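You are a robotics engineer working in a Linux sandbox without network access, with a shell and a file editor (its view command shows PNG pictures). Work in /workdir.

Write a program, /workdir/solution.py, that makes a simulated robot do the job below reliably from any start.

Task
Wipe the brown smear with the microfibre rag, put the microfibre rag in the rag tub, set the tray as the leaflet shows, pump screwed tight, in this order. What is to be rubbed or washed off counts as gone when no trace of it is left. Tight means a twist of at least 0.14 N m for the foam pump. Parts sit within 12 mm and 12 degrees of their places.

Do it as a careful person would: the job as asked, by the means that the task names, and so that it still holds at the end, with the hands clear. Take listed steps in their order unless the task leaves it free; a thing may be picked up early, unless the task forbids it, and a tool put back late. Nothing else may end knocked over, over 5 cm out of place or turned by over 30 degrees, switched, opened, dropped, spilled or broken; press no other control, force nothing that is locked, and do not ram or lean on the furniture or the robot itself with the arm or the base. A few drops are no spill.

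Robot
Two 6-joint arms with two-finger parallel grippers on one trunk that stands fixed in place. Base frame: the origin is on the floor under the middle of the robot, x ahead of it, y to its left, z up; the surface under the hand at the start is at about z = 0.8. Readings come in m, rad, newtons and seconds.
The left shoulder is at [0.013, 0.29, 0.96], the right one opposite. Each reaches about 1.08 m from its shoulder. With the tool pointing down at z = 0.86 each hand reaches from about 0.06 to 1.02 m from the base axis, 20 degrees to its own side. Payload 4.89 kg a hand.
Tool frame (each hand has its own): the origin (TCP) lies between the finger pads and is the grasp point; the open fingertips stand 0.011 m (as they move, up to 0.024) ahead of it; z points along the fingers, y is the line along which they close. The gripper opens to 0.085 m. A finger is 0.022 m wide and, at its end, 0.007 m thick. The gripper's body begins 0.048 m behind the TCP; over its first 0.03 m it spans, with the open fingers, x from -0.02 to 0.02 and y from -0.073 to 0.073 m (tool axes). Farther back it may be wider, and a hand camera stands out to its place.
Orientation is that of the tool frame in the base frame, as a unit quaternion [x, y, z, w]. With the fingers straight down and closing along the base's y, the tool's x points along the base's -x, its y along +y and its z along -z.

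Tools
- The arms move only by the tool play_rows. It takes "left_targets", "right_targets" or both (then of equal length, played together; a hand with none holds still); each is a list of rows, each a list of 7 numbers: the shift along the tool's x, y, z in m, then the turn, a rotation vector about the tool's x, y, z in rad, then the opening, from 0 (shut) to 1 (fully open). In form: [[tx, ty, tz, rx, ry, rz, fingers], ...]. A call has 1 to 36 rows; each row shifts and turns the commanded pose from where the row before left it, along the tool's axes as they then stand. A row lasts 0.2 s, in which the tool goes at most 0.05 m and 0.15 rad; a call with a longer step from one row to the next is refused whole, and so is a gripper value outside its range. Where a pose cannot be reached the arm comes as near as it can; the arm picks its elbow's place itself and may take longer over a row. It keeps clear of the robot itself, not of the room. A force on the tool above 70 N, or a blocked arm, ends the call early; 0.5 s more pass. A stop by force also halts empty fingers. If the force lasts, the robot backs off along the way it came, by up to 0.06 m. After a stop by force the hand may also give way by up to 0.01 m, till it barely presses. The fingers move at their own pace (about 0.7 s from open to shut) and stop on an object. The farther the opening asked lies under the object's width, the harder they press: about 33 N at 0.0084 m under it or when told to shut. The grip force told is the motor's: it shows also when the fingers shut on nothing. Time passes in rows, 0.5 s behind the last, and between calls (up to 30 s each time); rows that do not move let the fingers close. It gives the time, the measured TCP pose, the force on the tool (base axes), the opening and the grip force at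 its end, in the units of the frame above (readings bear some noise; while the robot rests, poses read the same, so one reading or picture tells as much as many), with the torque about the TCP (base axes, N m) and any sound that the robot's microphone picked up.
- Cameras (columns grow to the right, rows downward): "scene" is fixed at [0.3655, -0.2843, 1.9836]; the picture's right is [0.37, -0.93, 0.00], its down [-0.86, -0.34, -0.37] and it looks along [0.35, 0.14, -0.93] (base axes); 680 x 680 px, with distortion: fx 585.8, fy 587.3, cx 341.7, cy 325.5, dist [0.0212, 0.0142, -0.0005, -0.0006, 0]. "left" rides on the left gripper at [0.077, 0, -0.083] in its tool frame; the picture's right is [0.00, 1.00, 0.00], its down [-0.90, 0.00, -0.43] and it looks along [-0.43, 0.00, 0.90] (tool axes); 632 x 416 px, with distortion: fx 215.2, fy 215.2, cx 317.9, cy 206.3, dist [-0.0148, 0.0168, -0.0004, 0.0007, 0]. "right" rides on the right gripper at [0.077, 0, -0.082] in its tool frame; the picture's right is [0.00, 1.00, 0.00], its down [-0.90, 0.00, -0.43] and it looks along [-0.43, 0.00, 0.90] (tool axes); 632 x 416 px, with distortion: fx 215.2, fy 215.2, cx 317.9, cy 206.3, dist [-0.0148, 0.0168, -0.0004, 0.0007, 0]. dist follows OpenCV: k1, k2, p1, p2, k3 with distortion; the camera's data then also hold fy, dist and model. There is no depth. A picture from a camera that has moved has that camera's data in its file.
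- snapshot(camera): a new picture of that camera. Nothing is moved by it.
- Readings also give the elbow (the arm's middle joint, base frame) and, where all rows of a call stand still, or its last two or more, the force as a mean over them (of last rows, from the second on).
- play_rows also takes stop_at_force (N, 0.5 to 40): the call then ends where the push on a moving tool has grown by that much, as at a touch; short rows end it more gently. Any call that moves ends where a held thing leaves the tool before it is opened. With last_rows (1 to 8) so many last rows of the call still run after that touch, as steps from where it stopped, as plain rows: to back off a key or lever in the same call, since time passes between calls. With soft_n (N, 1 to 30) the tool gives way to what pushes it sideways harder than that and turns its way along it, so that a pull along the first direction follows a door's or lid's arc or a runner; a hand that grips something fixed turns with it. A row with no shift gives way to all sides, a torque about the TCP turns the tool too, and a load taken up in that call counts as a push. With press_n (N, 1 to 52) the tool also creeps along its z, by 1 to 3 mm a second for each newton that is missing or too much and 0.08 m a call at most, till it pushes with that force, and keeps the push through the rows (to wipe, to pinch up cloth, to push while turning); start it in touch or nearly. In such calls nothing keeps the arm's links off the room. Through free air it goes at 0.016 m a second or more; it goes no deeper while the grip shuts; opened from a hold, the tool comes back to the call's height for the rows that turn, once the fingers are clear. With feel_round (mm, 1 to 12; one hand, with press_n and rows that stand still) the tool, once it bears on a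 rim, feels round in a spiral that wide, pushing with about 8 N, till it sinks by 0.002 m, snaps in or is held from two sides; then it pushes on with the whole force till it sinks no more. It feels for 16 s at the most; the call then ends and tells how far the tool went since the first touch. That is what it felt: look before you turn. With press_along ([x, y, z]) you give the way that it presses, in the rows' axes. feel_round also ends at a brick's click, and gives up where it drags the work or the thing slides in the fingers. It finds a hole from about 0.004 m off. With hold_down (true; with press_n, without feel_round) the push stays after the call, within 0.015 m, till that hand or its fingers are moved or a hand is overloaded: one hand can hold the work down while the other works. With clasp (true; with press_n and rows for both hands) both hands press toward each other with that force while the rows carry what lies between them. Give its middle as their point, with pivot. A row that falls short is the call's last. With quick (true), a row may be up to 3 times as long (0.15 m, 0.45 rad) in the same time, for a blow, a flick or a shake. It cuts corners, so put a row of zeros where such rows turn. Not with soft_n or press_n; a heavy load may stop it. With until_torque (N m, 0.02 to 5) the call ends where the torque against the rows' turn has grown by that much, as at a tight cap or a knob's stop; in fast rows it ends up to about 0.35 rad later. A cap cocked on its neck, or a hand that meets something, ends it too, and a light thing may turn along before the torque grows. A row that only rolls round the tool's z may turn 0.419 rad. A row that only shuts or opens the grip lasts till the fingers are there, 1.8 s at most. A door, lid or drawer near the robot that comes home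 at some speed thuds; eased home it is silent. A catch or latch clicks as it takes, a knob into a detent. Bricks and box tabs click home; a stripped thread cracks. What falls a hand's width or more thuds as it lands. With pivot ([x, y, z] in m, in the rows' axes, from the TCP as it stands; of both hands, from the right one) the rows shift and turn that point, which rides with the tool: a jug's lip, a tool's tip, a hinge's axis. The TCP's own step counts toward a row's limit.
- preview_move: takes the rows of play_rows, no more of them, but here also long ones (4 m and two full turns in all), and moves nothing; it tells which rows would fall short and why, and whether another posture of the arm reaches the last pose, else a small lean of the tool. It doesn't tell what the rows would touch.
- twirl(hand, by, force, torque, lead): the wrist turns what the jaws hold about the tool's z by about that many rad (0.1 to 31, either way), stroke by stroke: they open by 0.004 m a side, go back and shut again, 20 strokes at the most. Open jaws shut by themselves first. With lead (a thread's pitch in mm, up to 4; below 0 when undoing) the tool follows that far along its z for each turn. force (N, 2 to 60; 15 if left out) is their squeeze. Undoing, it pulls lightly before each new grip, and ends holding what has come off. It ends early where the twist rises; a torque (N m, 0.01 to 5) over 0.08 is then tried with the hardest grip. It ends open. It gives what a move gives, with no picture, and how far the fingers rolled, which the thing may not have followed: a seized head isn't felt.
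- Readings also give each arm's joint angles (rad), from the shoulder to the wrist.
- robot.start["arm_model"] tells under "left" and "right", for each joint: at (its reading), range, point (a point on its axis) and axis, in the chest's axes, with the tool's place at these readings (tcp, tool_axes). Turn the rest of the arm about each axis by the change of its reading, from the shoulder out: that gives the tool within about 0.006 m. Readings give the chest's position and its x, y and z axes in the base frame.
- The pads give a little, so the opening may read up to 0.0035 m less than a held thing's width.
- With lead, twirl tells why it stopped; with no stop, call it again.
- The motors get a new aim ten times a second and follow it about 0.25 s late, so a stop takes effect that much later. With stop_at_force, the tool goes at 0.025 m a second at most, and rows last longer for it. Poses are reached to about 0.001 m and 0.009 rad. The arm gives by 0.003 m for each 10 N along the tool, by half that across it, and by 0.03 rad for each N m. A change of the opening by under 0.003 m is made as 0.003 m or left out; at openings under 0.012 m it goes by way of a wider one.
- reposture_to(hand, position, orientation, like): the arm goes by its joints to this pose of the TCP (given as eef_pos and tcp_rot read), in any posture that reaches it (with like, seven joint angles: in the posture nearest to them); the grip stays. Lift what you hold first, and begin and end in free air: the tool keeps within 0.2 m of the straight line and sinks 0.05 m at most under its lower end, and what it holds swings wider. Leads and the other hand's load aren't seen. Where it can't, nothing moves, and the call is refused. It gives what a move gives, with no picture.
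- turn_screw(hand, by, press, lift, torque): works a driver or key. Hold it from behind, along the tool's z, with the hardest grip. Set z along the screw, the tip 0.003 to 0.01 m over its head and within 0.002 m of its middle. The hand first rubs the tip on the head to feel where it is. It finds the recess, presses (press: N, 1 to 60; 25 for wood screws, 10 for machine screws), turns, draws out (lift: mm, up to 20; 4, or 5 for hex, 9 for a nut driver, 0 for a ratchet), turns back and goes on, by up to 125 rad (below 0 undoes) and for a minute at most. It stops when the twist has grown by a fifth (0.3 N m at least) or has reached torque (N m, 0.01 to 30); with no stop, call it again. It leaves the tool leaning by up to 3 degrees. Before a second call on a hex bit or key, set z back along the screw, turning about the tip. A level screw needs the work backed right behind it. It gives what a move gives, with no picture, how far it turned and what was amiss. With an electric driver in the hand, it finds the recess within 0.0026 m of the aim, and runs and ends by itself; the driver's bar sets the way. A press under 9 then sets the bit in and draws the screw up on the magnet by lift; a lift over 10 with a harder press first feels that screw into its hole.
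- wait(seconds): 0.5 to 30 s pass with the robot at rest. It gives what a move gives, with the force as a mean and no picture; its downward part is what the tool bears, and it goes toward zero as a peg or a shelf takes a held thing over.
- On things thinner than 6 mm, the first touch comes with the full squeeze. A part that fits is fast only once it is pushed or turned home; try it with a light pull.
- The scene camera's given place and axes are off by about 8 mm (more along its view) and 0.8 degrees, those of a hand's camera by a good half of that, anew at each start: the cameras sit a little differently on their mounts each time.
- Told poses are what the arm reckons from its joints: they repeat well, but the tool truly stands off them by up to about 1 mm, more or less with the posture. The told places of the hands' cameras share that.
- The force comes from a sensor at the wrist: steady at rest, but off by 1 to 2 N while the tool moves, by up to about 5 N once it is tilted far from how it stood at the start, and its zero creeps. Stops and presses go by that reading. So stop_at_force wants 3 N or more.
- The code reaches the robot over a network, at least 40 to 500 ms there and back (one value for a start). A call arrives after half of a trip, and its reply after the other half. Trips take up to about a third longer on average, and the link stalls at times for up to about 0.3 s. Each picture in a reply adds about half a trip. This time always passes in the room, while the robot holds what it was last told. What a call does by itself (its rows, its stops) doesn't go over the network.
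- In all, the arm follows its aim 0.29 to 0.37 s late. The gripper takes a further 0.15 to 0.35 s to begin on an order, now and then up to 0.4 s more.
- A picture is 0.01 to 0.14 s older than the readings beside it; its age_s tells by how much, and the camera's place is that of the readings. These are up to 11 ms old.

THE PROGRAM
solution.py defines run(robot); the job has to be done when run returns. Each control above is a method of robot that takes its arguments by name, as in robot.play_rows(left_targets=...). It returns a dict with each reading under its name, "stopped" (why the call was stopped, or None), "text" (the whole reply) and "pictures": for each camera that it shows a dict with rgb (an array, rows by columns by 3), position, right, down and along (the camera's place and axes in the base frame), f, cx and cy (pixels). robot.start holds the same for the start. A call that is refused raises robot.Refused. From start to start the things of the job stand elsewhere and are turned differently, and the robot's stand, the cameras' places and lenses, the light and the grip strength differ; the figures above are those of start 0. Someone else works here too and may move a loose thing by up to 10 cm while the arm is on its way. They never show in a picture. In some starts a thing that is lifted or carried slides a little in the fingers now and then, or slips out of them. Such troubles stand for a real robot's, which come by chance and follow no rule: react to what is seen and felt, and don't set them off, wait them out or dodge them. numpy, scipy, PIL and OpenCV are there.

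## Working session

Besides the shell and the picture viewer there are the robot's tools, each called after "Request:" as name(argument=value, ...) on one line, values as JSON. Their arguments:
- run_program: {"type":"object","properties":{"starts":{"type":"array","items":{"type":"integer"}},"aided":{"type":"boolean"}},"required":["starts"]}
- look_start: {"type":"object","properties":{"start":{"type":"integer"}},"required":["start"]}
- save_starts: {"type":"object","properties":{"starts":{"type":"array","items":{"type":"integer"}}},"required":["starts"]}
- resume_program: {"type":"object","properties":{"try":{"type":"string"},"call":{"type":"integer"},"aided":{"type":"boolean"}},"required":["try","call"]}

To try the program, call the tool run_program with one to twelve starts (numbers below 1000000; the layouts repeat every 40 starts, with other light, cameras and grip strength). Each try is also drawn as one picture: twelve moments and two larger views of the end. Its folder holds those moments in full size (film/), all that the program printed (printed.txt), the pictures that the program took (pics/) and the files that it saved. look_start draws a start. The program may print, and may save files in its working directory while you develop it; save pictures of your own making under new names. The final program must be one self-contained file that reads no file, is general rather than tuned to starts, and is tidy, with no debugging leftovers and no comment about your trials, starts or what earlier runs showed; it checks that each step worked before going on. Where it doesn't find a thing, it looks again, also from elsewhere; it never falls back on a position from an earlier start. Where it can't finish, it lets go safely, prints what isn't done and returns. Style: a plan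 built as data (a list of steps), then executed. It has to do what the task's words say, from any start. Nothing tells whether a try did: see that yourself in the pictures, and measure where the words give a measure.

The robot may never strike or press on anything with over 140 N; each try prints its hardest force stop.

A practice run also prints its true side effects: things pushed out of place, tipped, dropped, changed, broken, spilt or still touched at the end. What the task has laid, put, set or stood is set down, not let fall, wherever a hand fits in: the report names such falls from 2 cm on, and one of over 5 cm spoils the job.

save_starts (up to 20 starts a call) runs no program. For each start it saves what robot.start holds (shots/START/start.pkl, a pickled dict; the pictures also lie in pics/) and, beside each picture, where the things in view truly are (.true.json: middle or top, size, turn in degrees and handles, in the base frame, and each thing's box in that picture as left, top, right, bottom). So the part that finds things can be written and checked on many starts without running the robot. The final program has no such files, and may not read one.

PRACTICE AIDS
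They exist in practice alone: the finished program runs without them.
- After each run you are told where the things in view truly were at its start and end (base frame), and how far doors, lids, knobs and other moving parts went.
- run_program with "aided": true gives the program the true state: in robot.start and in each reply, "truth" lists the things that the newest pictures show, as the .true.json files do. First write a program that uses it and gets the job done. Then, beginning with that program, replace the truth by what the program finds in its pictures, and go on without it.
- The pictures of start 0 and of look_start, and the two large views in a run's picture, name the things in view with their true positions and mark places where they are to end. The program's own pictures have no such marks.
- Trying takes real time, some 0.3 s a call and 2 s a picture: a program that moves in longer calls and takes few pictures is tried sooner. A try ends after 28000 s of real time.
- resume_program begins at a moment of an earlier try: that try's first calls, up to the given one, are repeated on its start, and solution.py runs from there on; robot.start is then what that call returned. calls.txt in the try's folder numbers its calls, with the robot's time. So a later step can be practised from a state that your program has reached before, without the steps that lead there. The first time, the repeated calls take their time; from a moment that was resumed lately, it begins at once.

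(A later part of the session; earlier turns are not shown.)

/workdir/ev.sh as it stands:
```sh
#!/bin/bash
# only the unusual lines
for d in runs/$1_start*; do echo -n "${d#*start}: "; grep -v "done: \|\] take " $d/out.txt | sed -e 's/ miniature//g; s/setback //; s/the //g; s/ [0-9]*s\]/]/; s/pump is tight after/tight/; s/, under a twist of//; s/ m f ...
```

```bash
cd /workdir && cat src/i_job.py
```

```text
# ------------------------------------------------------------------ the job

KINDS = {"tray": "tray", "leaflet": "leaflet", "tub": "tub", "stand": "stand", "bottle": "bottle",
         "block": "block", "dish": "dish", "soap": "soap", "pump": "pump",
         "orange miniature": "orange", "blue miniature": "blue", "pink miniature": "pink",
         "right glass": "glass", "left glass": "glass", "right cover": "cover", "left cover": "cover"}

# Each part's place: on what, where on it, and how deep within it.
SEATS = {
    "bottle": ("tray", shift(*BOTTLE_MARK, TRAY_FLOOR), 0.0),
    "pump": ("bottle", shift(z=0.021), 0.104),
    "dish": ("tray", shift(z=TRAY_FLOOR), 0.0),
    "soap": ("dish", shift(z=DISH_FLOOR), 0.012),
    "right glass": ("tray", shift(GLASS_MARK[0], -GLASS_MARK[1], TRAY_FLOOR), 0.0),
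    "left glass": ("tray", shift(*GLASS_MARK, TRAY_FLOOR), 0.0),
    "right cover": ("right glass", shift(z=0.071), 0.014),
    "left cover": ("left glass", shift(z=0.071), 0.014),
    "block": ("tray", shift(*BLOCK_MARK, TRAY_FLOOR), 0.0),
    "orange miniature": ("block", shift(0, HOLE_PITCH, HOLE_FLOOR), 0.019),
    "blue miniature": ("block", shift(0, 0, HOLE_FLOOR), 0.019),
    "pink miniature": ("block", shift(0, -HOLE_PITCH, HOLE_FLOOR), 0.019),
}
LOOSE_PARTS = [name for name in SEATS if name != "pump"]

# Views of the whole counter (hand, x, y, yaw, pitch), and of the tray (hand, yaw, pitch).
OVERVIEW = [("left", .45, .25, 0, .07), ("right", .48, -.45, 0, .07), ("right", .89, -.58, 0, .45),
            ("right", .85, -.25, -.17, .42), ("left", .87, .28, .09, .45), ("left", .83, .05, .17, .42)]
TRAY_VIEWS = [("left", 1.22, .15), ("left", -1.4, .32), ("right", -1.22, .15), ("right", 1.4, .32)]

RAG_PAINTS, RAG_OPENING, RAG_ROOM = ("rag", "purple", "leaf"), 0.06, 0.025
PINCH_HEIGHT, RAG_CARRIED = COUNTER + 0.03, COUNTER + 0.17
LANE, WIPING_PUSH = 0.025, 8.0
SCREWING_PUSH, TIGHT, ROLL_RANGE = 10.0, 0.25, 2.8
THREAD_PITCH, THREAD_TURN = 0.004, 3 * np.pi


def raised(points, height):
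    points = np.asarray(points)
    return np.concatenate([points, np.full(points.shape[:-1] + (1,), height)], -1)


class Job(Worker):
    """The steps of the job. Each can be tried again after a setback, and ends only when seen to be done."""

    def __init__(self, robot):
        super().__init__(robot, KINDS)
        self.rag, self.screwed = None, 0.0
        self.dragged = {"tray": np.zeros(3), "tub": np.zeros(3)}

    def survey(self):
        """Calibrate the cameras on the tray, and find the counter's edges, the things, the smear and the rag."""
        scene, tray, views = self.scene, self.scene["tray"], []

        def gaze(hand, tool):
            if len(views) > 1:
                self.make_way_for(hand)
            self.travel(hand, tool)
            views.append(self.arms.view(hand))

        for hand, x, y, yaw, pitch in OVERVIEW:
            self.arms.opening[hand] = FULL_OPENING
            gaze(hand, gazing((x, y, COUNTER), yaw, pitch, 0.43))
        scene.measure_counter(views)
        scene.locate(tray, views)
        if tray.pose is None:
            raise Setback("the tray is not to be seen")
        scene.locate(scene["leaflet"], views)
        for hand, yaw, pitch in TRAY_VIEWS:
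            leans = np.linspace(0, 0.6, 7)
            tools = pose(tray.middle) @ spin("y", -leans) @ gazing((0, 0, 0), yaw, pitch, 0.32)
            gaze(hand, tools[np.argmin(2 * leans + strain(hand, tools))])
        close = views[len(OVERVIEW):]
        tray.move_to(calibrate(views, marks_aligned(close, tray.pose)))
        scene.measure_counter(views[:len(OVERVIEW)])
        for thing in list(scene.things.values())[1:]:
            scene.locate(thing, views)
        scene.locate_smear(views)
        self.rag = scene.patch_of(close, RAG_PAINTS, COUNTER + 0.012, but=[tray])
        if not len(scene.smear) or not len(self.rag):
            raise Setback("the smear or the rag is not to be seen")
        views.clear()
        for thing in scene.things.values():
            if thing.lost:
                self.find(thing)

    def gap_to_smear(self, thing, poses):
        """How near a thing in these poses comes to the smear, seen from above."""
        points = apply(inverse(poses), raised(self.scene.smear[::3], COUNTER + 0.01))
        gaps = np.min([part.distance(points.reshape(-1, 3)) for part in thing.model.solids], axis=0)
        return gaps.reshape(points.shape[:-1]).min(-1)

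    def in_the_way(self, things, room):
        return [thing for thing in things if thing.pose is not None and self.gap_to_smear(thing, thing.pose) < room]

    def clear_smear(self):
        """Move aside what stands on the smear, or so near that the rag would sweep it along."""
        scene = self.scene
        parts = [scene[name] for name in SEATS]
        for _ in range(12):
            if loose := self.in_the_way(parts, RAG_SWEEP):
                thing = max(loose, key=lambda thing: thing.model.height)
                self.bring(thing, self.aside(thing, 2))
                continue
            scene.locate_smear([self.inspect(raised(scene.smear.mean(0), COUNTER))])
            if covering := self.in_the_way([scene[name] for name in self.dragged], 0.012):
                self.dragged[covering[0].name] += self.drag(covering[0], self.way_off_smear(covering[0]))
            elif not self.in_the_way(parts, RAG_SWEEP):
                return
        raise Setback("the smear cannot be got clear")

    def way_off_smear(self, thing):
        """The short pull that takes the tray or the tub farthest from the smear without meeting anything."""
        ways = 0.04 * SPOKES[::5 if thing.name == "tray" else 45] @ thing.pose[:3, :3].T
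        moved = pose(ways) @ thing.pose
        shells = apply(moved, thing.model.corners)
        free = self.scene.gaps(shells, 0.0, [thing])[:, 1:].min(-1) > 0.005
        return ways[np.argmax(free + self.gap_to_smear(thing, moved))]

    def see_rag(self, view):
        self.rag = self.scene.patch_of([view], RAG_PAINTS, COUNTER + 0.015, but=[self.scene["tray"], self.scene["tub"]])
        return len(self.rag) > 300

    def find_rag(self):
        last_seen = [raised(self.rag.mean(0), COUNTER)] if len(self.rag) else []
        for spot in last_seen + [self.scene["tray"].middle] + SWEEP[::-1]:
            if self.see_rag(self.inspect(spot, distance=0.38)):
                return
        raise Setback("the rag is nowhere to be seen")

    def plan_pinch(self):
        """The hand, and the tool's pose, for pinching the rag across its middle and taking it to the tub."""
        middle = self.rag.mean(0)
        along = heading(np.linalg.svd(self.rag - middle, full_matrices=False)[2][0])
        inner = self.rag[np.argsort(norm(self.rag - middle))[[0, 20, 50, 90, 140, 200]]]
        options = []
        for hand in HANDS:
            onward = self.planner.stance(hand, [raised(self.scene["tub"].middle[:2], PINCH_HEIGHT + 0.02)], 0.03)[0]
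            for point in raised(inner, PINCH_HEIGHT):
                cost, turn = self.planner.stance(hand, [point], RAG_OPENING, along + ENDS)
                options.append((cost + onward + 20 * norm(point[:2] - middle), hand, pose(point) @ turn))
        cost, hand, tool = min(options, key=lambda option: option[0])
        if np.isinf(cost):
            raise Setback("the rag is out of reach")
        return hand, tool

    def take_rag(self):
        """Pinch the rag up from wherever it lies."""
        for _ in range(5):
            if self.has_rag:
                return
            if len(self.rag) <= 300:
                self.find_rag()
            hand, tool = self.plan_pinch()
            middle = self.rag.mean(0)
            self.make_way_for(hand)
            self.arms.opening[hand] = RAG_OPENING
            self.travel(hand, shift(z=0.15) @ tool)
            if not self.see_rag(self.look(hand)) or norm(self.rag.mean(0) - middle) > 0.02:
                continue
            self.go(hand, shift(z=0.025) @ tool, pace=0.025)
            self.go(hand, shift(z=-0.025) @ tool, pace=0.004, stop_at_force=TOUCH)
            self.arms.set_fingers(hand, 0.0, rows=9, press_n=5, press_along=(-tool[2, :3]).tolist())
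            self.hand, self.has_rag, self.rag = hand, True, self.rag[:1]
            self.go(hand, shift(z=RAG_CARRIED - PINCH_HEIGHT) @ tool, pace=0.025)
        raise Setback("the rag could not be taken")

    def lanes(self, stain):
        """The ends of strokes that cover a stain and keep clear of the things round it."""
        grid = GRID.reshape(-1, 2)
        grid = grid[norm(grid - stain.mean(0)) < 0.2]
        grid = grid[cdist(grid, stain[::3]).min(1) < 0.02]
        grid = grid[self.scene.gaps(raised(grid, COUNTER + 0.015)[:, None], 0.0)[:, 1:].min(-1) > RAG_ROOM]
        low, high = stain[:, 0].min(), stain[:, 0].max()
        count = int((high - low) / LANE) + 1
        lanes = [grid[np.abs(grid[:, 0] - low - (k + 0.5) / count * (high - low)) < GRID_STEP] for k in range(count)]
        return [lane[[lane[:, 1].argmin(), lane[:, 1].argmax()]] for lane in lanes if len(lane)]

    def rub(self, stain):
        """Press the rag on the counter and go to and fro over a stain, lane by lane and back again."""
        hand, lanes = self.hand, self.lanes(stain)
        if not lanes:
            raise Setback("the rag cannot be brought to what is left of the smear")
        points = np.vstack([stain.mean(0), *(lane[[0, 1, 0]] for lane in lanes + lanes[::-1]), stain.mean(0)])
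        cost, turn = self.planner.stance(hand, raised(np.concatenate(lanes), PINCH_HEIGHT), 0.01)
        if np.isinf(cost):
            raise Setback("the smear is out of reach")
        start = pose(raised(points[0], PINCH_HEIGHT)) @ turn
        self.make_way_for(hand)
        self.travel(hand, shift(z=RAG_CARRIED - PINCH_HEIGHT) @ start)
        self.go(hand, shift(z=0.025) @ start, pace=0.025)
        self.go(hand, shift(z=-0.02) @ start, pace=0.004, stop_at_force=TOUCH)
        strokes = pose(raised(points[1:], self.arms.tool(hand)[2, 3])) @ turn
        stopped = self.go(hand, *strokes, pace=0.02, press_n=WIPING_PUSH, press_along=(-turn[2, :3]).tolist())
        self.go(hand, shift(z=RAG_CARRIED - PINCH_HEIGHT) @ self.arms.tool(hand), pace=0.025)
        if stopped:
            raise Setback(f"the wiping was cut short: {stopped}")

    def hold_over(self, thing):
        """Bring the rag over the middle of the tub or the tray, along its length. Gives the pose for letting go."""
        point = raised(thing.middle[:2], PINCH_HEIGHT + 0.02)
        yaws = heading(thing.pose[:3, 0]) + np.add.outer(ENDS, [-0.3, 0, 0.3]).ravel()
        cost, turn = self.planner.stance(self.hand, [point], 0.05, yaws)
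        if np.isinf(cost):
            raise NoWay(f"{thing} is out of reach")
        self.make_way_for(self.hand)
        self.travel(self.hand, pose(raised(point[:2], RAG_CARRIED + 0.01)) @ turn)
        return pose(point) @ turn

    def traces_left(self):
        """Hold the rag aside, on its own hand's side if that will do, and look for traces with the other hand."""
        scene = self.scene
        for thing in sorted((scene["tub"], scene["tray"]), key=lambda thing: -SIDE[self.hand] * thing.middle[1]):
            with suppress(NoWay):
                self.hold_over(thing)
                return scene.traces(self.inspect(raised(scene.smear.mean(0), COUNTER), pitch=0.3))
        raise Setback("the smear's place cannot be seen")

    def wipe_smear(self):
        """Rub till no trace is to be seen."""
        stain = self.scene.smear
        for _ in range(2):
            self.take_rag()
            self.rub(stain)
            stain = self.traces_left()
            if not len(stain):
                self.scene.smear = stain
                return
        raise Setback("traces of the smear are left")

    def stow_rag(self):
        """Lower the rag into the tub and see that it lies within the rim."""
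        tub = self.scene["tub"]
        for _ in range(4):
            self.take_rag()
            tool, aimed = self.hold_over(tub), tub.middle
            if not self.scene.track(tub, self.look(self.hand)):
                self.find(tub)
            if norm(tub.middle - aimed) > 0.01:
                continue
            self.go(self.hand, shift(z=0.03) @ tool, pace=0.015)
            self.go(self.hand, tool, pace=0.005, stop_at_force=TOUCH)
            self.has_rag = False
            self.arms.set_fingers(self.hand, 0.05)
            self.go(self.hand, shift(z=0.12) @ tool, pace=0.015)
            view = self.inspect(tub.middle, pitch=0.0)
            if self.scene.track(tub, view) and self.see_rag(view):
                offsets = np.abs(apply(inverse(tub.pose), raised(self.rag, COUNTER)))[:, :2]
                if np.mean((offsets < tub.model.corners.max(0)[:2]).all(1)) > 0.9:
                    return
        raise Setback("the rag does not lie in the tub")

    def put_back(self, name):
        """Draw the tray or the tub back if it had to make way for the wiping."""
        for _ in range(3):
            if norm(self.dragged[name]) < 0.02:
                return
            self.dragged[name] += self.drag(self.scene[name], -self.dragged[name])
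        raise Setback(f"the {name} is not back in its place")

    def goal_of(self, name):
        support, place, sink = SEATS[name]
        places = place @ spin("z", ANY_SIDE) if name == "pump" else self.scene[name].model.alike(place)
        return Goal(places, self.scene[support], sink)

    def seat(self, name, goal=None):
        """Bring a part to its place, after what it rests on."""
        thing, goal = self.scene[name], goal or self.goal_of(name)
        if goal.support.name in SEATS and name != "pump":
            self.seat(goal.support.name)
        self.bring(thing, goal)
        if thing.model.symmetry == 2 and (inverse(goal.poses[0]) @ thing.pose)[0, 0] < 0:
            thing.pose = thing.pose @ spin("z", np.pi)

    def stand_bottle(self):
        """Stand the bottle on its mark or, if the hands could not screw the pump on there, at the tray's front."""
        tray, places = self.scene["tray"], shift([BOTTLE_MARK[0], -0.094], 0, TRAY_FLOOR)
        on_mark, at_front = (self.planner.steadying(tray.pose @ place)[0] for place in places)
        self.seat("bottle", Goal(places[1:] if on_mark > at_front + 2.5 else places[:1], tray))

    def insert_pump(self):
        """Take a close look at how the pump lies, and at its stand if that is near, and put it in the bottle."""
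        pump, stand = self.scene["pump"], self.scene["stand"]
        self.stand_bottle()
        self.screwed, views = 0.0, self.find(pump)
        if norm(stand.middle - pump.middle) < 0.13:
            self.scene.locate(stand, views)
        self.seat("pump")

    def screw_pump(self):
        """One hand steadies the bottle; the other turns the collar, stroke by stroke, till it is tight."""
        bottle, pump = self.scene["bottle"], self.scene["pump"]
        if bottle.lost:
            self.find(bottle)
        if not self.goal_of("pump").met_by(pump) or not bottle.upright:
            self.insert_pump()
        cost, hand, tool = self.planner.steadying(bottle.pose)
        if np.isinf(cost):
            raise Setback("the two hands cannot get at the bottle")
        driver, aimed = other(hand), bottle.pose
        self.travel(driver, PARKED[driver])
        self.arms.opening[hand] = opening = self.planner.opening(hand, tool, 0.054)
        self.travel(hand, tool @ shift(z=-STAND_OFF))
        if not self.scene.track(bottle, self.look(hand)) or norm((bottle.pose - aimed)[:3, 3]) > 0.008:
            raise Setback("the bottle is not where it was")
        self.close_on(hand, bottle, pose((bottle.pose - aimed)[:3, 3]) @ tool, 0.054, STEADYING.squeeze)
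        try:
            self.tighten(driver)
        finally:
            self.withdraw(hand, opening)
            self.travel(hand, PARKED[hand])

    def collar_grip(self, hand, sense):
        """The grip on the collar, clear of the nozzle, that leaves most room to turn; and that room."""
        bottle, pump = self.scene["bottle"], self.scene["pump"]
        foot = raised((bottle.pose + 2 * pump.pose)[:2, 3] / 3, pump.pose[2, 3])
        tools = pose(foot) @ spin("z", heading(pump.pose[:3, 0]) + ENDS) @ COLLAR_GRIP
        rooms = ROLL_RANGE - sense * Posture(hand, tools).roll
        best = np.argmax(rooms * (rooms < 2 * ROLL_RANGE))
        return tools[best], rooms[best]

    def stroke(self, hand, angle, screwing):
        """Grip the collar, turn it by up to an angle and let go. Gives the turn made and the twist at its end.

        When `screwing`, the hand follows the thread and stops at a good twist. Else it holds the pump clear of it.
        """
        arms, pump = self.arms, self.scene["pump"]
        tool, room = self.collar_grip(hand, np.sign(angle))
        self.travel(hand, tool @ shift(z=-STAND_OFF))
        self.close_on(hand, pump, tool, COLLAR_WIDTH, GRASPS["pump"].squeeze)
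        start, idle = arms.tool(hand), arms.torque(hand)[2]
        angle = np.clip(angle, -room, room)
        angles = np.r_[0, 0, 0, np.linspace(0, angle, int(abs(angle) / ROW_TURN) + 2)]
        if screwing:
            stopped = arms.follow(hand, spin("z", angles) @ shift(z=angles * THREAD_PITCH / (2 * np.pi)),
                                  press_n=SCREWING_PUSH, until_torque=TIGHT)
            for _ in range(12 * bool(stopped)):
                arms.follow(hand, spin("z", np.array([0, 0.02, 0.02, 0.02])))
                if arms.torque(hand)[2] - idle > TIGHT:
                    break
        else:
            lifts = np.r_[0, np.full(len(angles) - 2, -0.007), 0]
            arms.follow(hand, shift(z=lifts) @ spin("z", np.r_[angles[1:], angle]))
        twist = arms.torque(hand)[2] - idle
        turned = Posture(hand, arms.tool(hand)).roll - Posture(hand, start).roll
        pump.move_to(arms.tool(hand) @ inverse(start) @ pump.pose)
        self.withdraw(hand, COLLAR_OPENING)
        return turned, twist

    def aim_nozzle(self, hand):
        """Turn the loose pump so that the thread will leave its nozzle at the front."""
        bottle, pump = self.scene["bottle"], self.scene["pump"]
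        for _ in range(4):
            self.travel(hand, self.collar_grip(hand, 1)[0] @ shift(z=-STAND_OFF))
            pump.votes = 0.1 * pump.votes
            if not self.scene.track(pump, self.look(hand)):
                raise Setback("the pump is not in the bottle")
            amiss = wrap(heading(pump.pose[:3, 0]) - heading(bottle.pose[:3, 0]) - THREAD_TURN)
            if self.screwed or abs(amiss) < 0.045:
                return
            self.stroke(hand, amiss, screwing=False)

    def tighten(self, hand):
        """Screw the pump home. If it binds early, undo it and begin again."""
        self.arms.opening[hand] = COLLAR_OPENING
        self.aim_nozzle(hand)
        for _ in range(10):
            turned, twist = self.stroke(hand, THREAD_TURN, screwing=True)
            self.screwed += turned
            if twist > TIGHT and self.screwed > THREAD_TURN - 1.0:
                print(f"the pump is tight after {self.screwed:.1f} rad, under a twist of {twist:.2f} N m")
                return
            if twist > TIGHT:
                while self.screwed > 0.1:
                    self.screwed += min(self.stroke(hand, -self.screwed, screwing=True)[0], -0.1)
                self.screwed = 0.0
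                raise Setback("the pump has bound before it was home")
        raise Setback("the pump does not get tight")

    def check_tray(self):
        """Look at the finished tray from two sides, and mend what is amiss."""
        for side in (np.pi - 0.9, np.pi + 0.9):
            view = self.inspect(self.scene["tray"].middle, side, 0.45, 0.33)
            for name in ("tray", *SEATS):
                if self.scene.agreement(self.scene[name], view)[1] > 0.4:
                    self.scene.track(self.scene[name], view)
        for name in LOOSE_PARTS:
            self.seat(name)

    def let_go(self):
        """Set down whatever is held, on the free counter or else where it was taken from."""
        if self.held:
            try:
                self.put(self.aside(self.held, 4))
            except Setback:
                if self.held:
                    self.put(Goal(self.origin[None]))

    def park(self):
        self.let_go()
        if self.has_rag:
            self.stow_rag()
        for hand in sorted(HANDS, key=lambda hand: self.arms.tool(hand)[2, 3]):
            self.travel(hand, PARKED[hand])


Step = namedtuple("Step", "purpose action arguments", defaults=[()])
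PLAN = [
    Step("find the things", Job.survey),
    Step("clear the smear", Job.clear_smear),
    Step("wipe the smear", Job.wipe_smear),
    Step("put the rag in the tub", Job.stow_rag),
    Step("leave the tub in its place", Job.put_back, ("tub",)),
    Step("leave the tray in its place", Job.put_back, ("tray",)),
    Step("stand the bottle on the tray", Job.stand_bottle),
    Step("put the pump in the bottle", Job.insert_pump),
    Step("screw the pump tight", Job.screw_pump),
    *(Step(f"put the {name} in its place", Job.seat, (name,)) for name in LOOSE_PARTS),
    Step("check the tray", Job.check_tray),
    Step("clear the hands", Job.park),
]
TRIES = 4


def carry_out(job, step):
    """Try a step till it is done. Says whether it is."""
    for _ in range(TRIES):
        try:
            job.let_go()
            step.action(job, *step.arguments)
            print(f"done: {step.purpose}")
            return True
        except (Setback, job.arms.robot.Refused, ValueError, LookupError, cv2.error) as setback:
            print(f"setback ({step.purpose}): {setback}")
    return False


def run(robot):
    job, undone = Job(robot), []
    for step in PLAN:
        if (PLAN[0] in undone and step is not PLAN[-1]) or not carry_out(job, step):
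            undone.append(step)
    for step in undone:
        print(f"NOT DONE: {step.purpose}")
```

Request:
run_program(starts=[1204,1208,1211,1213,1215,1219,1224,1239], aided=true)

```text
start 1204: the program ran to its end; ended at 902 s after 396 calls; force stops 0; side effects: wt stand tipped; wt stand was pushed out of place; picture: runs/031_start1204/film.png
truly, at the start (base frame, m): microfibre rag middle [0.64, -0.086, 0.807], its own corners [[0.537, -0.043, 0.805], [0.533, -0.055, 0.808], [0.731, -0.033, 0.807], [0.735, -0.031, 0.805]], 53% lying open; brown smear middle [0.578, 0.185, 0.8], turned -90.0 degrees; tub top [0.64, 0.397, 0.804], turned -92.0 degrees; guest tray middle [0.644, -0.087, 0.812], turned -93.0 degrees; foam wash bottle middle [0.667, -0.492, 0.862], turned 81.0 degrees; miniature block middle [0.396, -0.418, 0.812], turned -16.0 degrees; body lotion miniature middle [0.871, -0.495, 0.841], turned -75.0 degrees; mouth rinse miniature middle [0.562, -0.569, 0.841], turned -107.0 degrees; face gel miniature middle [0.889, -0.329, 0.841], turned -83.0 degrees; tooth glass middle [0.756, 0.159, 0.843], turned 94.0 degrees; glass cover middle [0.644, 0.155, 0.808], turned 146.0 degrees; tooth glass middle [0.934, 0.204, 0.843], turned -78.0 degrees; glass cover middle [0.63, 0.255, 0.808], turned -179.0 degrees; china dish middle [0.418, -0.549, 0.808], turned -29.0 degrees; guest soap middle [0.627, -0.285, 0.811], turned -7.0 degrees; foam pump middle [0.666, -0.361, 0.811], turned -122.0 degrees
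truly, at the end (base frame, m): microfibre rag middle [0.636, 0.391, 0.819], its own corners [[0.645, 0.33, 0.806], [0.661, 0.338, 0.811], [0.585, 0.343, 0.806], [0.581, 0.343, 0.805]], 30% lying open; guest tray middle [0.644, -0.087, 0.812], turned -93.0 degrees; foam wash bottle middle [0.729, -0.091, 0.866], turned -94.0 degrees; miniature block middle [0.565, -0.083, 0.816], turned 87.0 degrees; body lotion miniature middle [0.567, -0.043, 0.85], turned -92.0 degrees; mouth rinse miniature middle [0.565, -0.084, 0.85], turned -90.0 degrees; face gel miniature middle [0.562, -0.123, 0.85], turned -94.0 degrees; tooth glass middle [0.659, -0.176, 0.847], turned 80.0 degrees; glass cover middle [0.658, -0.176, 0.884], turned 134.0 degrees; tooth glass middle [0.666, 0.001, 0.847], turned -118.0 degrees; glass cover middle [0.666, 0.001, 0.884], turned 164.0 degrees; china dish middle [0.645, -0.087, 0.812], turned 88.0 degrees; guest soap middle [0.644, -0.086, 0.819], turned 88.0 degrees; foam pump middle [0.721, -0.091, 0.904], turned -93.0 degrees

start 1208: the program ran to its end; ended at 698 s after 332 calls; force stops 0; side effects: none; picture: runs/031_start1208/film.png
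truly, at the start (base frame, m): microfibre rag middle [0.695, -0.138, 0.807], its own corners [[0.587, -0.106, 0.805], [0.585, -0.118, 0.808], [0.779, -0.076, 0.807], [0.783, -0.074, 0.805]], 53% lying open; brown smear middle [0.628, 0.135, 0.8], turned -90.0 degrees; tub top [0.677, 0.371, 0.804], turned -72.0 degrees; guest tray middle [0.699, -0.138, 0.812], turned -87.0 degrees; foam wash bottle middle [0.68, -0.68, 0.862], turned -72.0 degrees; miniature block middle [0.656, -0.47, 0.812], turned 155.0 degrees; body lotion miniature middle [0.701, -0.573, 0.841], turned -4.0 degrees; mouth rinse miniature middle [0.439, -0.456, 0.841], turned -62.0 degrees; face gel miniature middle [0.75, -0.342, 0.841], turned -11.0 degrees; tooth glass middle [0.928, 0.14, 0.843], turned -13.0 degrees; glass cover middle [0.797, 0.135, 0.808], turned 26.0 degrees; tooth glass middle [0.684, 0.196, 0.843], turned -179.0 degrees; glass cover middle [0.686, 0.11, 0.808], turned -158.0 degrees; china dish middle [0.807, -0.503, 0.808], turned 64.0 degrees; guest soap middle [0.964, -0.542, 0.811], turned 33.0 degrees; foam pump middle [0.545, -0.373, 0.811], turned -61.0 degrees
truly, at the end (base frame, m): microfibre rag middle [0.675, 0.383, 0.817], its own corners [[0.629, 0.42, 0.805], [0.609, 0.401, 0.806], [0.653, 0.433, 0.805], [0.648, 0.426, 0.805]], 31% lying open; tub top [0.677, 0.371, 0.804], turned -72.0 degrees; guest tray middle [0.699, -0.138, 0.812], turned -87.0 degrees; foam wash bottle middle [0.783, -0.135, 0.866], turned -87.0 degrees; miniature block middle [0.62, -0.144, 0.816], turned -87.0 degrees; body lotion miniature middle [0.618, -0.104, 0.85], turned -88.0 degrees; mouth rinse miniature middle [0.62, -0.145, 0.85], turned -85.0 degrees; face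 gel miniature middle [0.622, -0.184, 0.85], turned -86.0 degrees; tooth glass middle [0.721, -0.226, 0.847], turned -38.0 degrees; glass cover middle [0.722, -0.226, 0.884], turned 2.0 degrees; tooth glass middle [0.712, -0.048, 0.847], turned 177.0 degrees; glass cover middle [0.712, -0.048, 0.884], turned -166.0 degrees; china dish middle [0.698, -0.139, 0.812], turned 93.0 degrees; guest soap middle [0.698, -0.14, 0.819], turned 95.0 degrees; foam pump middle [0.775, -0.135, 0.904], turned -88.0 degrees

start 1211: the program ran to its end; ended at 724 s after 347 calls; force stops 0; side effects: none; picture: runs/031_start1211/film.png
truly, at the start (base frame, m): microfibre rag middle [0.664, -0.103, 0.807], its own corners [[0.563, -0.053, 0.805], [0.559, -0.065, 0.808], [0.757, -0.056, 0.807], [0.762, -0.054, 0.805]], 53% lying open; brown smear middle [0.578, 0.185, 0.8], turned -90.0 degrees; tub top [0.767, 0.387, 0.804], turned -90.0 degrees; guest tray middle [0.667, -0.104, 0.812], turned -97.0 degrees; foam wash bottle middle [0.655, -0.546, 0.862], turned -150.0 degrees; miniature block middle [0.528, -0.372, 0.812], turned 36.0 degrees; body lotion miniature middle [0.623, -0.642, 0.841], turned -5.0 degrees; mouth rinse miniature middle [0.868, -0.468, 0.841], turned 83.0 degrees; face gel miniature middle [0.944, -0.54, 0.841], turned -84.0 degrees; tooth glass middle [0.803, 0.173, 0.843], turned 123.0 degrees; glass cover middle [0.531, 0.154, 0.808], turned -156.0 degrees; tooth glass middle [0.899, 0.208, 0.843], turned 92.0 degrees; glass cover middle [0.69, 0.18, 0.808], turned -160.0 degrees; china dish middle [0.359, -0.449, 0.808], turned 39.0 degrees; guest soap middle [0.767, -0.48, 0.811], turned -61.0 degrees; foam pump middle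 [0.906, -0.397, 0.811], turned 86.0 degrees
truly, at the end (base frame, m): microfibre rag middle [0.767, 0.396, 0.817], its own corners [[0.716, 0.429, 0.805], [0.714, 0.41, 0.806], [0.773, 0.448, 0.805], [0.771, 0.445, 0.805]], 33% lying open; tub top [0.767, 0.387, 0.804], turned -90.0 degrees; guest tray middle [0.667, -0.104, 0.812], turned -97.0 degrees; foam wash bottle middle [0.752, -0.115, 0.866], turned -97.0 degrees; miniature block middle [0.589, -0.096, 0.816], turned 84.0 degrees; body lotion miniature middle [0.593, -0.057, 0.85], turned -96.0 degrees; mouth rinse miniature middle [0.589, -0.097, 0.85], turned -97.0 degrees; face gel miniature middle [0.584, -0.135, 0.85], turned -94.0 degrees; tooth glass middle [0.676, -0.194, 0.847], turned 83.0 degrees; glass cover middle [0.695, -0.018, 0.884], turned -178.0 degrees; tooth glass middle [0.695, -0.017, 0.847], turned 74.0 degrees; glass cover middle [0.677, -0.195, 0.884], turned 176.0 degrees; china dish middle [0.668, -0.104, 0.812], turned -96.0 degrees; guest soap middle [0.67, -0.103, 0.819], turned -92.0 degrees; foam pump middle [0.744, -0.113, 0.904], turned -99.0 degrees

start 1213: the program ran to its end; ended at 654 s after 325 calls; force stops 0; side effects: none; picture: runs/031_start1213/film.png
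truly, at the start (base frame, m): microfibre rag middle [0.629, -0.11, 0.807], its own corners [[0.524, -0.071, 0.805], [0.521, -0.084, 0.808], [0.717, -0.052, 0.807], [0.721, -0.05, 0.805]], 53% lying open; brown smear middle [0.678, 0.185, 0.8], turned -90.0 degrees; tub top [0.867, 0.355, 0.804], turned -78.0 degrees; guest tray middle [0.633, -0.11, 0.812], turned -90.0 degrees; foam wash bottle middle [0.787, -0.472, 0.862], turned -18.0 degrees; miniature block middle [0.51, -0.342, 0.812], turned 150.0 degrees; body lotion miniature middle [0.569, -0.478, 0.841], turned -8.0 degrees; mouth rinse miniature middle [0.705, -0.594, 0.841], turned 178.0 degrees; face gel miniature middle [0.945, -0.513, 0.841], turned -8.0 degrees; tooth glass middle [0.845, 0.032, 0.843], turned 155.0 degrees; glass cover middle [0.895, 0.157, 0.808], turned -163.0 degrees; tooth glass middle [0.612, 0.174, 0.843], turned 92.0 degrees; glass cover middle [0.706, 0.098, 0.808], turned -23.0 degrees; china dish middle [0.708, -0.36, 0.808], turned -91.0 degrees; guest soap middle [0.787, -0.316, 0.811], turned -162.0 degrees; foam pump middle [1.002, -0.392, 0.811], turned 24.0 degrees
truly, at the end (base frame, m): microfibre rag middle [0.867, 0.363, 0.817], its own corners [[0.816, 0.4, 0.805], [0.811, 0.384, 0.805], [0.874, 0.424, 0.805], [0.881, 0.405, 0.81]], 32% lying open; tub top [0.867, 0.355, 0.804], turned -78.0 degrees; guest tray middle [0.633, -0.11, 0.812], turned -90.0 degrees; foam wash bottle middle [0.722, -0.115, 0.866], turned -91.0 degrees; miniature block middle [0.555, -0.109, 0.816], turned 90.0 degrees; body lotion miniature middle [0.554, -0.069, 0.85], turned -91.0 degrees; mouth rinse miniature middle [0.555, -0.109, 0.85], turned -90.0 degrees; face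 gel miniature middle [0.555, -0.148, 0.85], turned -88.0 degrees; tooth glass middle [0.651, -0.199, 0.847], turned 165.0 degrees; glass cover middle [0.65, -0.021, 0.884], turned 175.0 degrees; tooth glass middle [0.651, -0.02, 0.847], turned 66.0 degrees; glass cover middle [0.65, -0.2, 0.884], turned -46.0 degrees; china dish middle [0.632, -0.11, 0.812], turned -90.0 degrees; guest soap middle [0.635, -0.109, 0.819], turned -90.0 degrees; foam pump middle [0.722, -0.108, 0.91], turned 173.0 degrees

start 1215: the program ran to its end; ended at 811 s after 332 calls; force stops 0; side effects: none; picture: runs/031_start1215/film.png
truly, at the start (base frame, m): microfibre rag middle [0.588, -0.125, 0.807], its own corners [[0.485, -0.081, 0.805], [0.481, -0.093, 0.808], [0.679, -0.072, 0.807], [0.683, -0.071, 0.805]], 53% lying open; brown smear middle [0.578, 0.135, 0.8], turned -90.0 degrees; tub top [0.596, 0.351, 0.804], turned -113.0 degrees; guest tray middle [0.592, -0.125, 0.812], turned -93.0 degrees; foam wash bottle middle [0.615, -0.373, 0.862], turned 154.0 degrees; miniature block middle [0.637, -0.62, 0.812], turned -163.0 degrees; body lotion miniature middle [0.663, -0.512, 0.841], turned -122.0 degrees; mouth rinse miniature middle [0.493, -0.323, 0.841], turned -15.0 degrees; face gel miniature middle [0.486, -0.489, 0.841], turned -160.0 degrees; tooth glass middle [0.542, 0.16, 0.843], turned -53.0 degrees; glass cover middle [0.905, 0.115, 0.808], turned -164.0 degrees; tooth glass middle [0.806, 0.059, 0.843], turned 76.0 degrees; glass cover middle [0.67, 0.127, 0.808], turned -129.0 degrees; china dish middle [0.382, -0.465, 0.808], turned 77.0 degrees; guest soap middle [0.8, -0.584, 0.811], turned 97.0 degrees; foam pump middle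 [0.771, -0.454, 0.817], turned 21.0 degrees
truly, at the end (base frame, m): microfibre rag middle [0.6, 0.35, 0.814], its own corners [[0.597, 0.405, 0.805], [0.588, 0.403, 0.805], [0.687, 0.345, 0.806], [0.664, 0.367, 0.81]], 36% lying open; tub top [0.596, 0.351, 0.804], turned -113.0 degrees; guest tray middle [0.592, -0.126, 0.812], turned -93.0 degrees; foam wash bottle middle [0.676, -0.131, 0.866], turned -93.0 degrees; miniature block middle [0.514, -0.123, 0.816], turned -93.0 degrees; body lotion miniature middle [0.517, -0.083, 0.85], turned -92.0 degrees; mouth rinse miniature middle [0.515, -0.123, 0.85], turned -95.0 degrees; face gel miniature middle [0.512, -0.163, 0.85], turned -93.0 degrees; tooth glass middle [0.615, -0.039, 0.847], turned -87.0 degrees; glass cover middle [0.614, -0.038, 0.884], turned 174.0 degrees; tooth glass middle [0.606, -0.214, 0.847], turned 49.0 degrees; glass cover middle [0.606, -0.214, 0.884], turned -166.0 degrees; china dish middle [0.592, -0.126, 0.812], turned 87.0 degrees; guest soap middle [0.592, -0.125, 0.819], turned 87.0 degrees; foam pump middle [0.669, -0.131, 0.904], turned -93.0 degrees; rag tub middle [0.596, 0.351, 0.822], turned -113.0 degrees

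start 1219: the program ran to its end; ended at 724 s after 341 calls; force stops 0; side effects: none; picture: runs/031_start1219/film.png
truly, at the start (base frame, m): microfibre rag middle [0.709, -0.1, 0.807], its own corners [[0.603, -0.062, 0.805], [0.6, -0.074, 0.808], [0.797, -0.042, 0.807], [0.801, -0.04, 0.805]], 53% lying open; brown smear middle [0.628, 0.185, 0.8], turned -90.0 degrees; tub top [0.826, 0.301, 0.804], turned -93.0 degrees; guest tray middle [0.713, -0.1, 0.812], turned -90.0 degrees; foam wash bottle middle [0.67, -0.622, 0.862], turned -122.0 degrees; miniature block middle [0.467, -0.267, 0.812], turned -149.0 degrees; body lotion miniature middle [0.84, -0.41, 0.841], turned 11.0 degrees; mouth rinse miniature middle [0.495, -0.477, 0.841], turned 123.0 degrees; face gel miniature middle [0.895, -0.503, 0.841], turned 67.0 degrees; tooth glass middle [0.81, 0.17, 0.843], turned 2.0 degrees; glass cover middle [0.597, 0.121, 0.808], turned -83.0 degrees; tooth glass middle [0.908, 0.174, 0.843], turned 95.0 degrees; glass cover middle [0.598, 0.221, 0.808], turned 121.0 degrees; china dish middle [0.602, -0.394, 0.808], turned 174.0 degrees; guest soap middle [0.987, -0.501, 0.811], turned -115.0 degrees; foam pump middle [0.934, -0.372, 0.811], turned 65.0 degrees
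truly, at the end (base frame, m): microfibre rag middle [0.831, 0.304, 0.817], its own corners [[0.794, 0.34, 0.805], [0.774, 0.329, 0.805], [0.901, 0.357, 0.805], [0.863, 0.337, 0.805]], 32% lying open; tub top [0.826, 0.301, 0.804], turned -93.0 degrees; guest tray middle [0.713, -0.1, 0.812], turned -90.0 degrees; foam wash bottle middle [0.798, -0.101, 0.866], turned -90.0 degrees; miniature block middle [0.634, -0.101, 0.816], turned -90.0 degrees; body lotion miniature middle [0.635, -0.061, 0.85], turned -89.0 degrees; mouth rinse miniature middle [0.635, -0.1, 0.85], turned -92.0 degrees; face gel miniature middle [0.635, -0.141, 0.85], turned -91.0 degrees; tooth glass middle [0.731, -0.189, 0.847], turned -23.0 degrees; glass cover middle [0.731, -0.011, 0.884], turned -88.0 degrees; tooth glass middle [0.731, -0.01, 0.847], turned 64.0 degrees; glass cover middle [0.732, -0.189, 0.884], turned 109.0 degrees; china dish middle [0.712, -0.101, 0.812], turned -90.0 degrees; guest soap middle [0.714, -0.1, 0.819], turned -90.0 degrees; foam pump middle [0.79, -0.101, 0.904], turned -91.0 degrees

start 1224: the program ran to its end; ended at 695 s after 334 calls; force stops 0; side effects: none; picture: runs/031_start1224/film.png
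truly, at the start (base frame, m): microfibre rag middle [0.625, -0.185, 0.807], its own corners [[0.521, -0.142, 0.805], [0.518, -0.154, 0.808], [0.715, -0.13, 0.807], [0.719, -0.129, 0.805]], 53% lying open; brown smear middle [0.578, 0.085, 0.8], turned -90.0 degrees; tub top [0.688, 0.309, 0.804], turned -104.0 degrees; guest tray middle [0.629, -0.185, 0.812], turned -92.0 degrees; foam wash bottle middle [0.337, -0.519, 0.862], turned 162.0 degrees; miniature block middle [0.688, -0.69, 0.812], turned -142.0 degrees; body lotion miniature middle [0.625, -0.574, 0.841], turned -167.0 degrees; mouth rinse miniature middle [0.59, -0.44, 0.841], turned -90.0 degrees; face gel miniature middle [0.571, -0.511, 0.841], turned 62.0 degrees; tooth glass middle [0.696, 0.052, 0.843], turned -77.0 degrees; glass cover middle [0.767, 0.152, 0.808], turned -77.0 degrees; tooth glass middle [0.841, 0.073, 0.843], turned -1.0 degrees; glass cover middle [0.56, 0.13, 0.808], turned 172.0 degrees; china dish middle [0.437, -0.634, 0.808], turned -37.0 degrees; guest soap middle [0.905, -0.489, 0.811], turned -142.0 degrees; foam pump middle [0.744, -0.531, 0.811], turned -82.0 degrees
truly, at the end (base frame, m): microfibre rag middle [0.694, 0.314, 0.817], its own corners [[0.708, 0.372, 0.805], [0.683, 0.371, 0.805], [0.776, 0.321, 0.805], [0.776, 0.312, 0.805]], 29% lying open; tub top [0.688, 0.309, 0.804], turned -104.0 degrees; guest tray middle [0.629, -0.185, 0.812], turned -92.0 degrees; foam wash bottle middle [0.711, -0.194, 0.866], turned -94.0 degrees; miniature block middle [0.55, -0.181, 0.816], turned -92.0 degrees; body lotion miniature middle [0.552, -0.141, 0.85], turned -91.0 degrees; mouth rinse miniature middle [0.55, -0.181, 0.85], turned -93.0 degrees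; face gel miniature middle [0.549, -0.221, 0.85], turned -90.0 degrees; tooth glass middle [0.65, -0.096, 0.847], turned -95.0 degrees; glass cover middle [0.651, -0.096, 0.884], turned -103.0 degrees; tooth glass middle [0.643, -0.274, 0.847], turned -37.0 degrees; glass cover middle [0.643, -0.275, 0.884], turned 152.0 degrees; china dish middle [0.628, -0.185, 0.812], turned 89.0 degrees; guest soap middle [0.63, -0.186, 0.819], turned 89.0 degrees; foam pump middle [0.703, -0.194, 0.904], turned -93.0 degrees

start 1239: the program ran to its end; ended at 823 s after 352 calls; force stops 0; side effects: none; picture: runs/031_start1239/film.png
truly, at the start (base frame, m): microfibre rag middle [0.721, -0.097, 0.807], its own corners [[0.616, -0.056, 0.805], [0.613, -0.068, 0.808], [0.81, -0.04, 0.807], [0.814, -0.039, 0.805]], 53% lying open; brown smear middle [0.678, 0.185, 0.8], turned -90.0 degrees; tub top [0.877, 0.381, 0.804], turned -86.0 degrees; guest tray middle [0.725, -0.097, 0.812], turned -91.0 degrees; foam wash bottle middle [0.824, -0.463, 0.862], turned 101.0 degrees; miniature block middle [0.695, -0.324, 0.812], turned -143.0 degrees; body lotion miniature middle [0.805, -0.632, 0.841], turned 148.0 degrees; mouth rinse miniature middle [0.989, -0.405, 0.841], turned -24.0 degrees; face gel miniature middle [0.501, -0.337, 0.841], turned -30.0 degrees; tooth glass middle [0.887, 0.232, 0.843], turned 173.0 degrees; glass cover middle [0.622, 0.142, 0.808], turned -108.0 degrees; tooth glass middle [0.82, 0.109, 0.843], turned 174.0 degrees; glass cover middle [0.77, 0.226, 0.808], turned -104.0 degrees; china dish middle [0.71, -0.443, 0.808], turned -97.0 degrees; guest soap middle [0.989, -0.537, 0.811], turned -163.0 degrees;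 foam pump middle [0.724, -0.349, 0.826], turned 125.0 degrees
truly, at the end (base frame, m): microfibre rag middle [0.88, 0.386, 0.818], its own corners [[0.842, 0.422, 0.805], [0.827, 0.411, 0.807], [0.898, 0.449, 0.805], [0.901, 0.428, 0.805]], 33% lying open; tub top [0.877, 0.381, 0.804], turned -86.0 degrees; guest tray middle [0.725, -0.097, 0.812], turned -91.0 degrees; foam wash bottle middle [0.809, -0.098, 0.866], turned -90.0 degrees; miniature block middle [0.647, -0.095, 0.816], turned -91.0 degrees; body lotion miniature middle [0.648, -0.055, 0.85], turned -91.0 degrees; mouth rinse miniature middle [0.647, -0.095, 0.85], turned -91.0 degrees; face gel miniature middle [0.645, -0.135, 0.85], turned -88.0 degrees; tooth glass middle [0.745, -0.008, 0.847], turned 141.0 degrees; glass cover middle [0.745, -0.009, 0.884], turned -126.0 degrees; tooth glass middle [0.741, -0.186, 0.847], turned 167.0 degrees; glass cover middle [0.742, -0.186, 0.884], turned -118.0 degrees; china dish middle [0.726, -0.097, 0.812], turned -91.0 degrees; guest soap middle [0.727, -0.096, 0.819], turned -92.0 degrees; foam pump middle [0.802, -0.097, 0.904], turned -92.0 degrees
```

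```bash
cd /workdir && W=1500 ./ev.sh 031; cat runs/031_start1204/out.txt | cut -c1-200; cat runs/031_start1213/out.txt | cut -c1-200
```

```text
1204: [177] tight 9.5 rad 0.37 N m;[187] STOPPED stopped in row 3 (right hand): held thing left tool; commanded pose is now measured one;[187] (put dish in its place): dish has slipped out of fingers;[228] STOPPED stopped in row 3 (left hand): held thing left tool; commanded pose is now measured one;[228] (put right glass in its place): right glass has slipped out of fingers;[256] STOPPED stopped in row 6 (left hand): held thing left tool; commanded pose is now measured one;[256] (put left glass in its place): left glass has slipped out of fingers;[396] real 1014 cpu 72;

1208: [168] tight 9.4 rad 0.28 N m;[332] real 874 cpu 60;

1211: [173] tight 9.5 rad 0.49 N m;[201] soap has caught 0.012;[203] soap has caught 0.012;[216] (put right glass in its place): right glass was not gripped: fingers stand 0.0448 m apart;[217] right glass is 0.077;[347] real 895 cpu 61;

1213: [89] STOPPED stopped in row 3 (right hand): held thing left tool; commanded pose is now measured one;[89] (stand bottle on tray): bottle has slipped out of fingers;[127] (put pump in bottle): no free way for right hand;[160] STOPPED stopped in row 12 (left hand): arm was blocked (arm near robot's body); commanded pose is now measured one;[160] (screw pump tight): left hand did not get where it should (stopped in row 12 (left hand): arm was blocked (arm near robot's body); commanded pose is now measured one);[162] (screw pump tight): left hand did not get where it should (None);[163] (screw pump tight): left hand did not get where it should (None);[164] (screw pump tight): left hand did not get where it should (None);[325] NOT DONE ['screw pump tight'] real 847 cpu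 81;

1215: [167] tight 9.5 rad 0.26 N m;[332] real 942 cpu 62;

1219: [27] pump is 0.036;[170] tight 9.5 rad 0.26 N m;[194] (put soap in its place): soap was not gripped: stopped in row 14 (right hand): force on tool changed by as much as was asked; commanded pose now lies on row's line, as far along as tool got;[195] soap is 0.077;[341] real 894 cpu 64;

1224: [173] tight 9.5 rad 0.53 N m;[334] real 856 cpu 62;

1239: [190] tight 9.5 rad 0.41 N m;[352] real 959 cpu 69;

[23 45s] done: find the things
[26 74s] take right cover left cost 0.23 w 0.058 tilt 0 roll -0.2 to None
[41 101s] take left cover left cost 0.15 w 0.058 tilt 0 roll -0.9 to None
[55 124s] done: clear the smear
[73 198s] done: wipe the smear
[82 220s] done: put the rag in the tub
[82 220s] done: leave the tub in its place
[82 220s] done: leave the tray in its place
[88 234s] take bottle right cost 0.22 w 0.054 tilt 0 roll -1.8 to the tray
[100 258s] done: stand the bottle on the tray
[108 282s] take pump right cost 1.73 w 0.0366 tilt 28 roll 0.5 to the bottle
[123 317s] done: put the pump in the bottle
[177 459s] the pump is tight after 9.5 rad, under a twist of 0.37 N m
[180 466s] done: screw the pump tight
[180 466s] done: put the bottle in its place
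[183 472s] take dish right cost 1.33 w 0.078 tilt 20 roll 1.6 to the tray
[187 482s] STOPPED stopped in row 3 (right hand): the held thing left the tool; the commanded pose is now the measured one
[187 482s] setback (put the dish in its place): the dish has slipped out of the fingers
[195 499s] take dish right cost 1.14 w 0.078 tilt 20 roll 1.6 to the tray
[207 521s] done: put the dish in its place
[209 526s] take soap right cost 1.34 w 0.0596 tilt 20 roll 1.9 to the dish
[221 549s] done: put the soap in its place
[224 557s] take right glass left cost 0.17 w 0.05 tilt 0 roll -0.6 to the tray
[228 567s] STOPPED stopped in row 3 (left hand): the held thing left the tool; the commanded pose is now the measured one
[228 567s] setback (put the right glass in its place): the right glass has slipped out of the fingers
[236 582s] take right glass left cost 0.04 w 0.05 tilt 0 roll -0.8 to the tray
[248 605s] done: put the right glass in its place
[250 611s] take left glass left cost 0.63 w 0.05 tilt 10 roll 0.9 to the tray
[256 624s] STOPPED stopped in row 6 (left hand): the held thing left the tool; the commanded pose is now the measured one
[256 624s] setback (put the left glass in its place): the left glass has slipped out of the fingers
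[264 639s] take left glass left cost 2.91 w 0.05 tilt 19 roll -0.4 to None
[278 666s] take left glass left cost 1.92 w 0.05 tilt 48 roll -0.2 to the tray
[290 689s] done: put the left glass in its place
[292 693s] take right cover left cost 0.29 w 0.058 tilt 0 roll -0.0 to the right glass
[306 721s] done: put the right cover in its place
[308 726s] take left cover left cost 0.34 w 0.058 tilt 0 roll -0.0 to the left glass
[322 752s] done: put the left cover in its place
[325 758s] take block right cost 0.15 w 0.042 tilt 0 roll -0.1 to the tray
[337 780s] done: put the block in its place
[343 795s] take orange miniature right cost 0.09 w 0.027 tilt 0 roll 1.6 to the block
[355 820s] done: put the orange miniature in its place
[363 832s] take blue miniature right cost 0.11 w 0.027 tilt 0 roll 1.6 to the block
[375 856s] done: put the blue miniature in its place
[379 865s] take pink miniature right cost 0.39 w 0.027 tilt 10 roll 1.3 to the block
[391 890s] done: put the pink miniature in its place
[395 896s] done: check the tray
[396 902s] done: clear the hands
[396 902s] NOT DONE [] real 1014 cpu 72
[23 41s] done: find the things
[26 69s] take left glass left cost 0.13 w 0.05 tilt 0 roll -0.1 to None
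[40 89s] take right cover left cost 0.16 w 0.058 tilt 0 roll 0.2 to None
[54 110s] done: clear the smear
[72 177s] done: wipe the smear
[80 191s] done: put the rag in the tub
[80 191s] done: leave the tub in its place
[80 191s] done: leave the tray in its place
[85 203s] take bottle right cost 0.12 w 0.054 tilt 0 roll 0.3 to the tray
[89 211s] STOPPED stopped in row 3 (right hand): the held thing left the tool; the commanded pose is now the measured one
[89 211s] setback (stand the bottle on the tray): the bottle has slipped out of the fingers
[99 234s] take bottle right cost 0.12 w 0.054 tilt 0 roll 0.6 to the tray
[111 253s] done: stand the bottle on the tray
[122 277s] take pump right cost 2.93 w 0.0366 tilt 17 roll -2.2 to the bottle
[127 285s] setback (put the pump in the bottle): no free way for the right hand
[142 318s] take pump right cost 2.59 w 0.0366 tilt 30 roll -2.3 to the bottle
[158 353s] done: put the pump in the bottle
[160 362s] STOPPED stopped in row 12 (left hand): the arm was blocked (arm near the robot's body); the commanded pose is now the measured one
[160 362s] setback (screw the pump tight): the left hand did not get where it should (stopped in row 12 (left hand): the arm was blocked (arm near the robot's body); the commanded pose is now the meas
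[162 366s] setback (screw the pump tight): the left hand did not get where it should (None)
[163 369s] setback (screw the pump tight): the left hand did not get where it should (None)
[164 372s] setback (screw the pump tight): the left hand did not get where it should (None)
[164 372s] done: put the bottle in its place
[167 378s] take dish right cost 0.97 w 0.078 tilt 10 roll -0.1 to the tray
[179 397s] done: put the dish in its place
[181 402s] take soap right cost 1.33 w 0.0596 tilt 20 roll 1.3 to the dish
[193 422s] done: put the soap in its place
[195 427s] take right glass right cost 0.46 w 0.05 tilt 10 roll 2.4 to the tray
[207 447s] done: put the right glass in its place
[210 453s] take left glass left cost 0.10 w 0.05 tilt 0 roll -0.2 to the tray
[222 471s] done: put the left glass in its place
[225 478s] take right cover right cost 0.36 w 0.058 tilt 0 roll -0.4 to the right glass
[239 503s] done: put the right cover in its place
[242 509s] take left cover left cost 0.45 w 0.058 tilt 0 roll -0.2 to the left glass
[256 532s] done: put the left cover in its place
[259 537s] take block right cost 0.22 w 0.042 tilt 0 roll 0.4 to the tray
[271 555s] done: put the block in its place
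[275 561s] take orange miniature right cost 0.24 w 0.027 tilt 0 roll 2.6 to the block
[288 587s] done: put the orange miniature in its place
[292 595s] take blue miniature right cost 0.11 w 0.027 tilt 0 roll -0.7 to the block
[304 616s] done: put the blue miniature in its place
[308 622s] take pink miniature right cost 0.52 w 0.027 tilt 10 roll -0.1 to the block
[320 644s] done: put the pink miniature in its place
[324 649s] done: check the tray
[325 654s] done: clear the hands
[325 654s] NOT DONE ['screw the pump tight'] real 847 cpu 81
```

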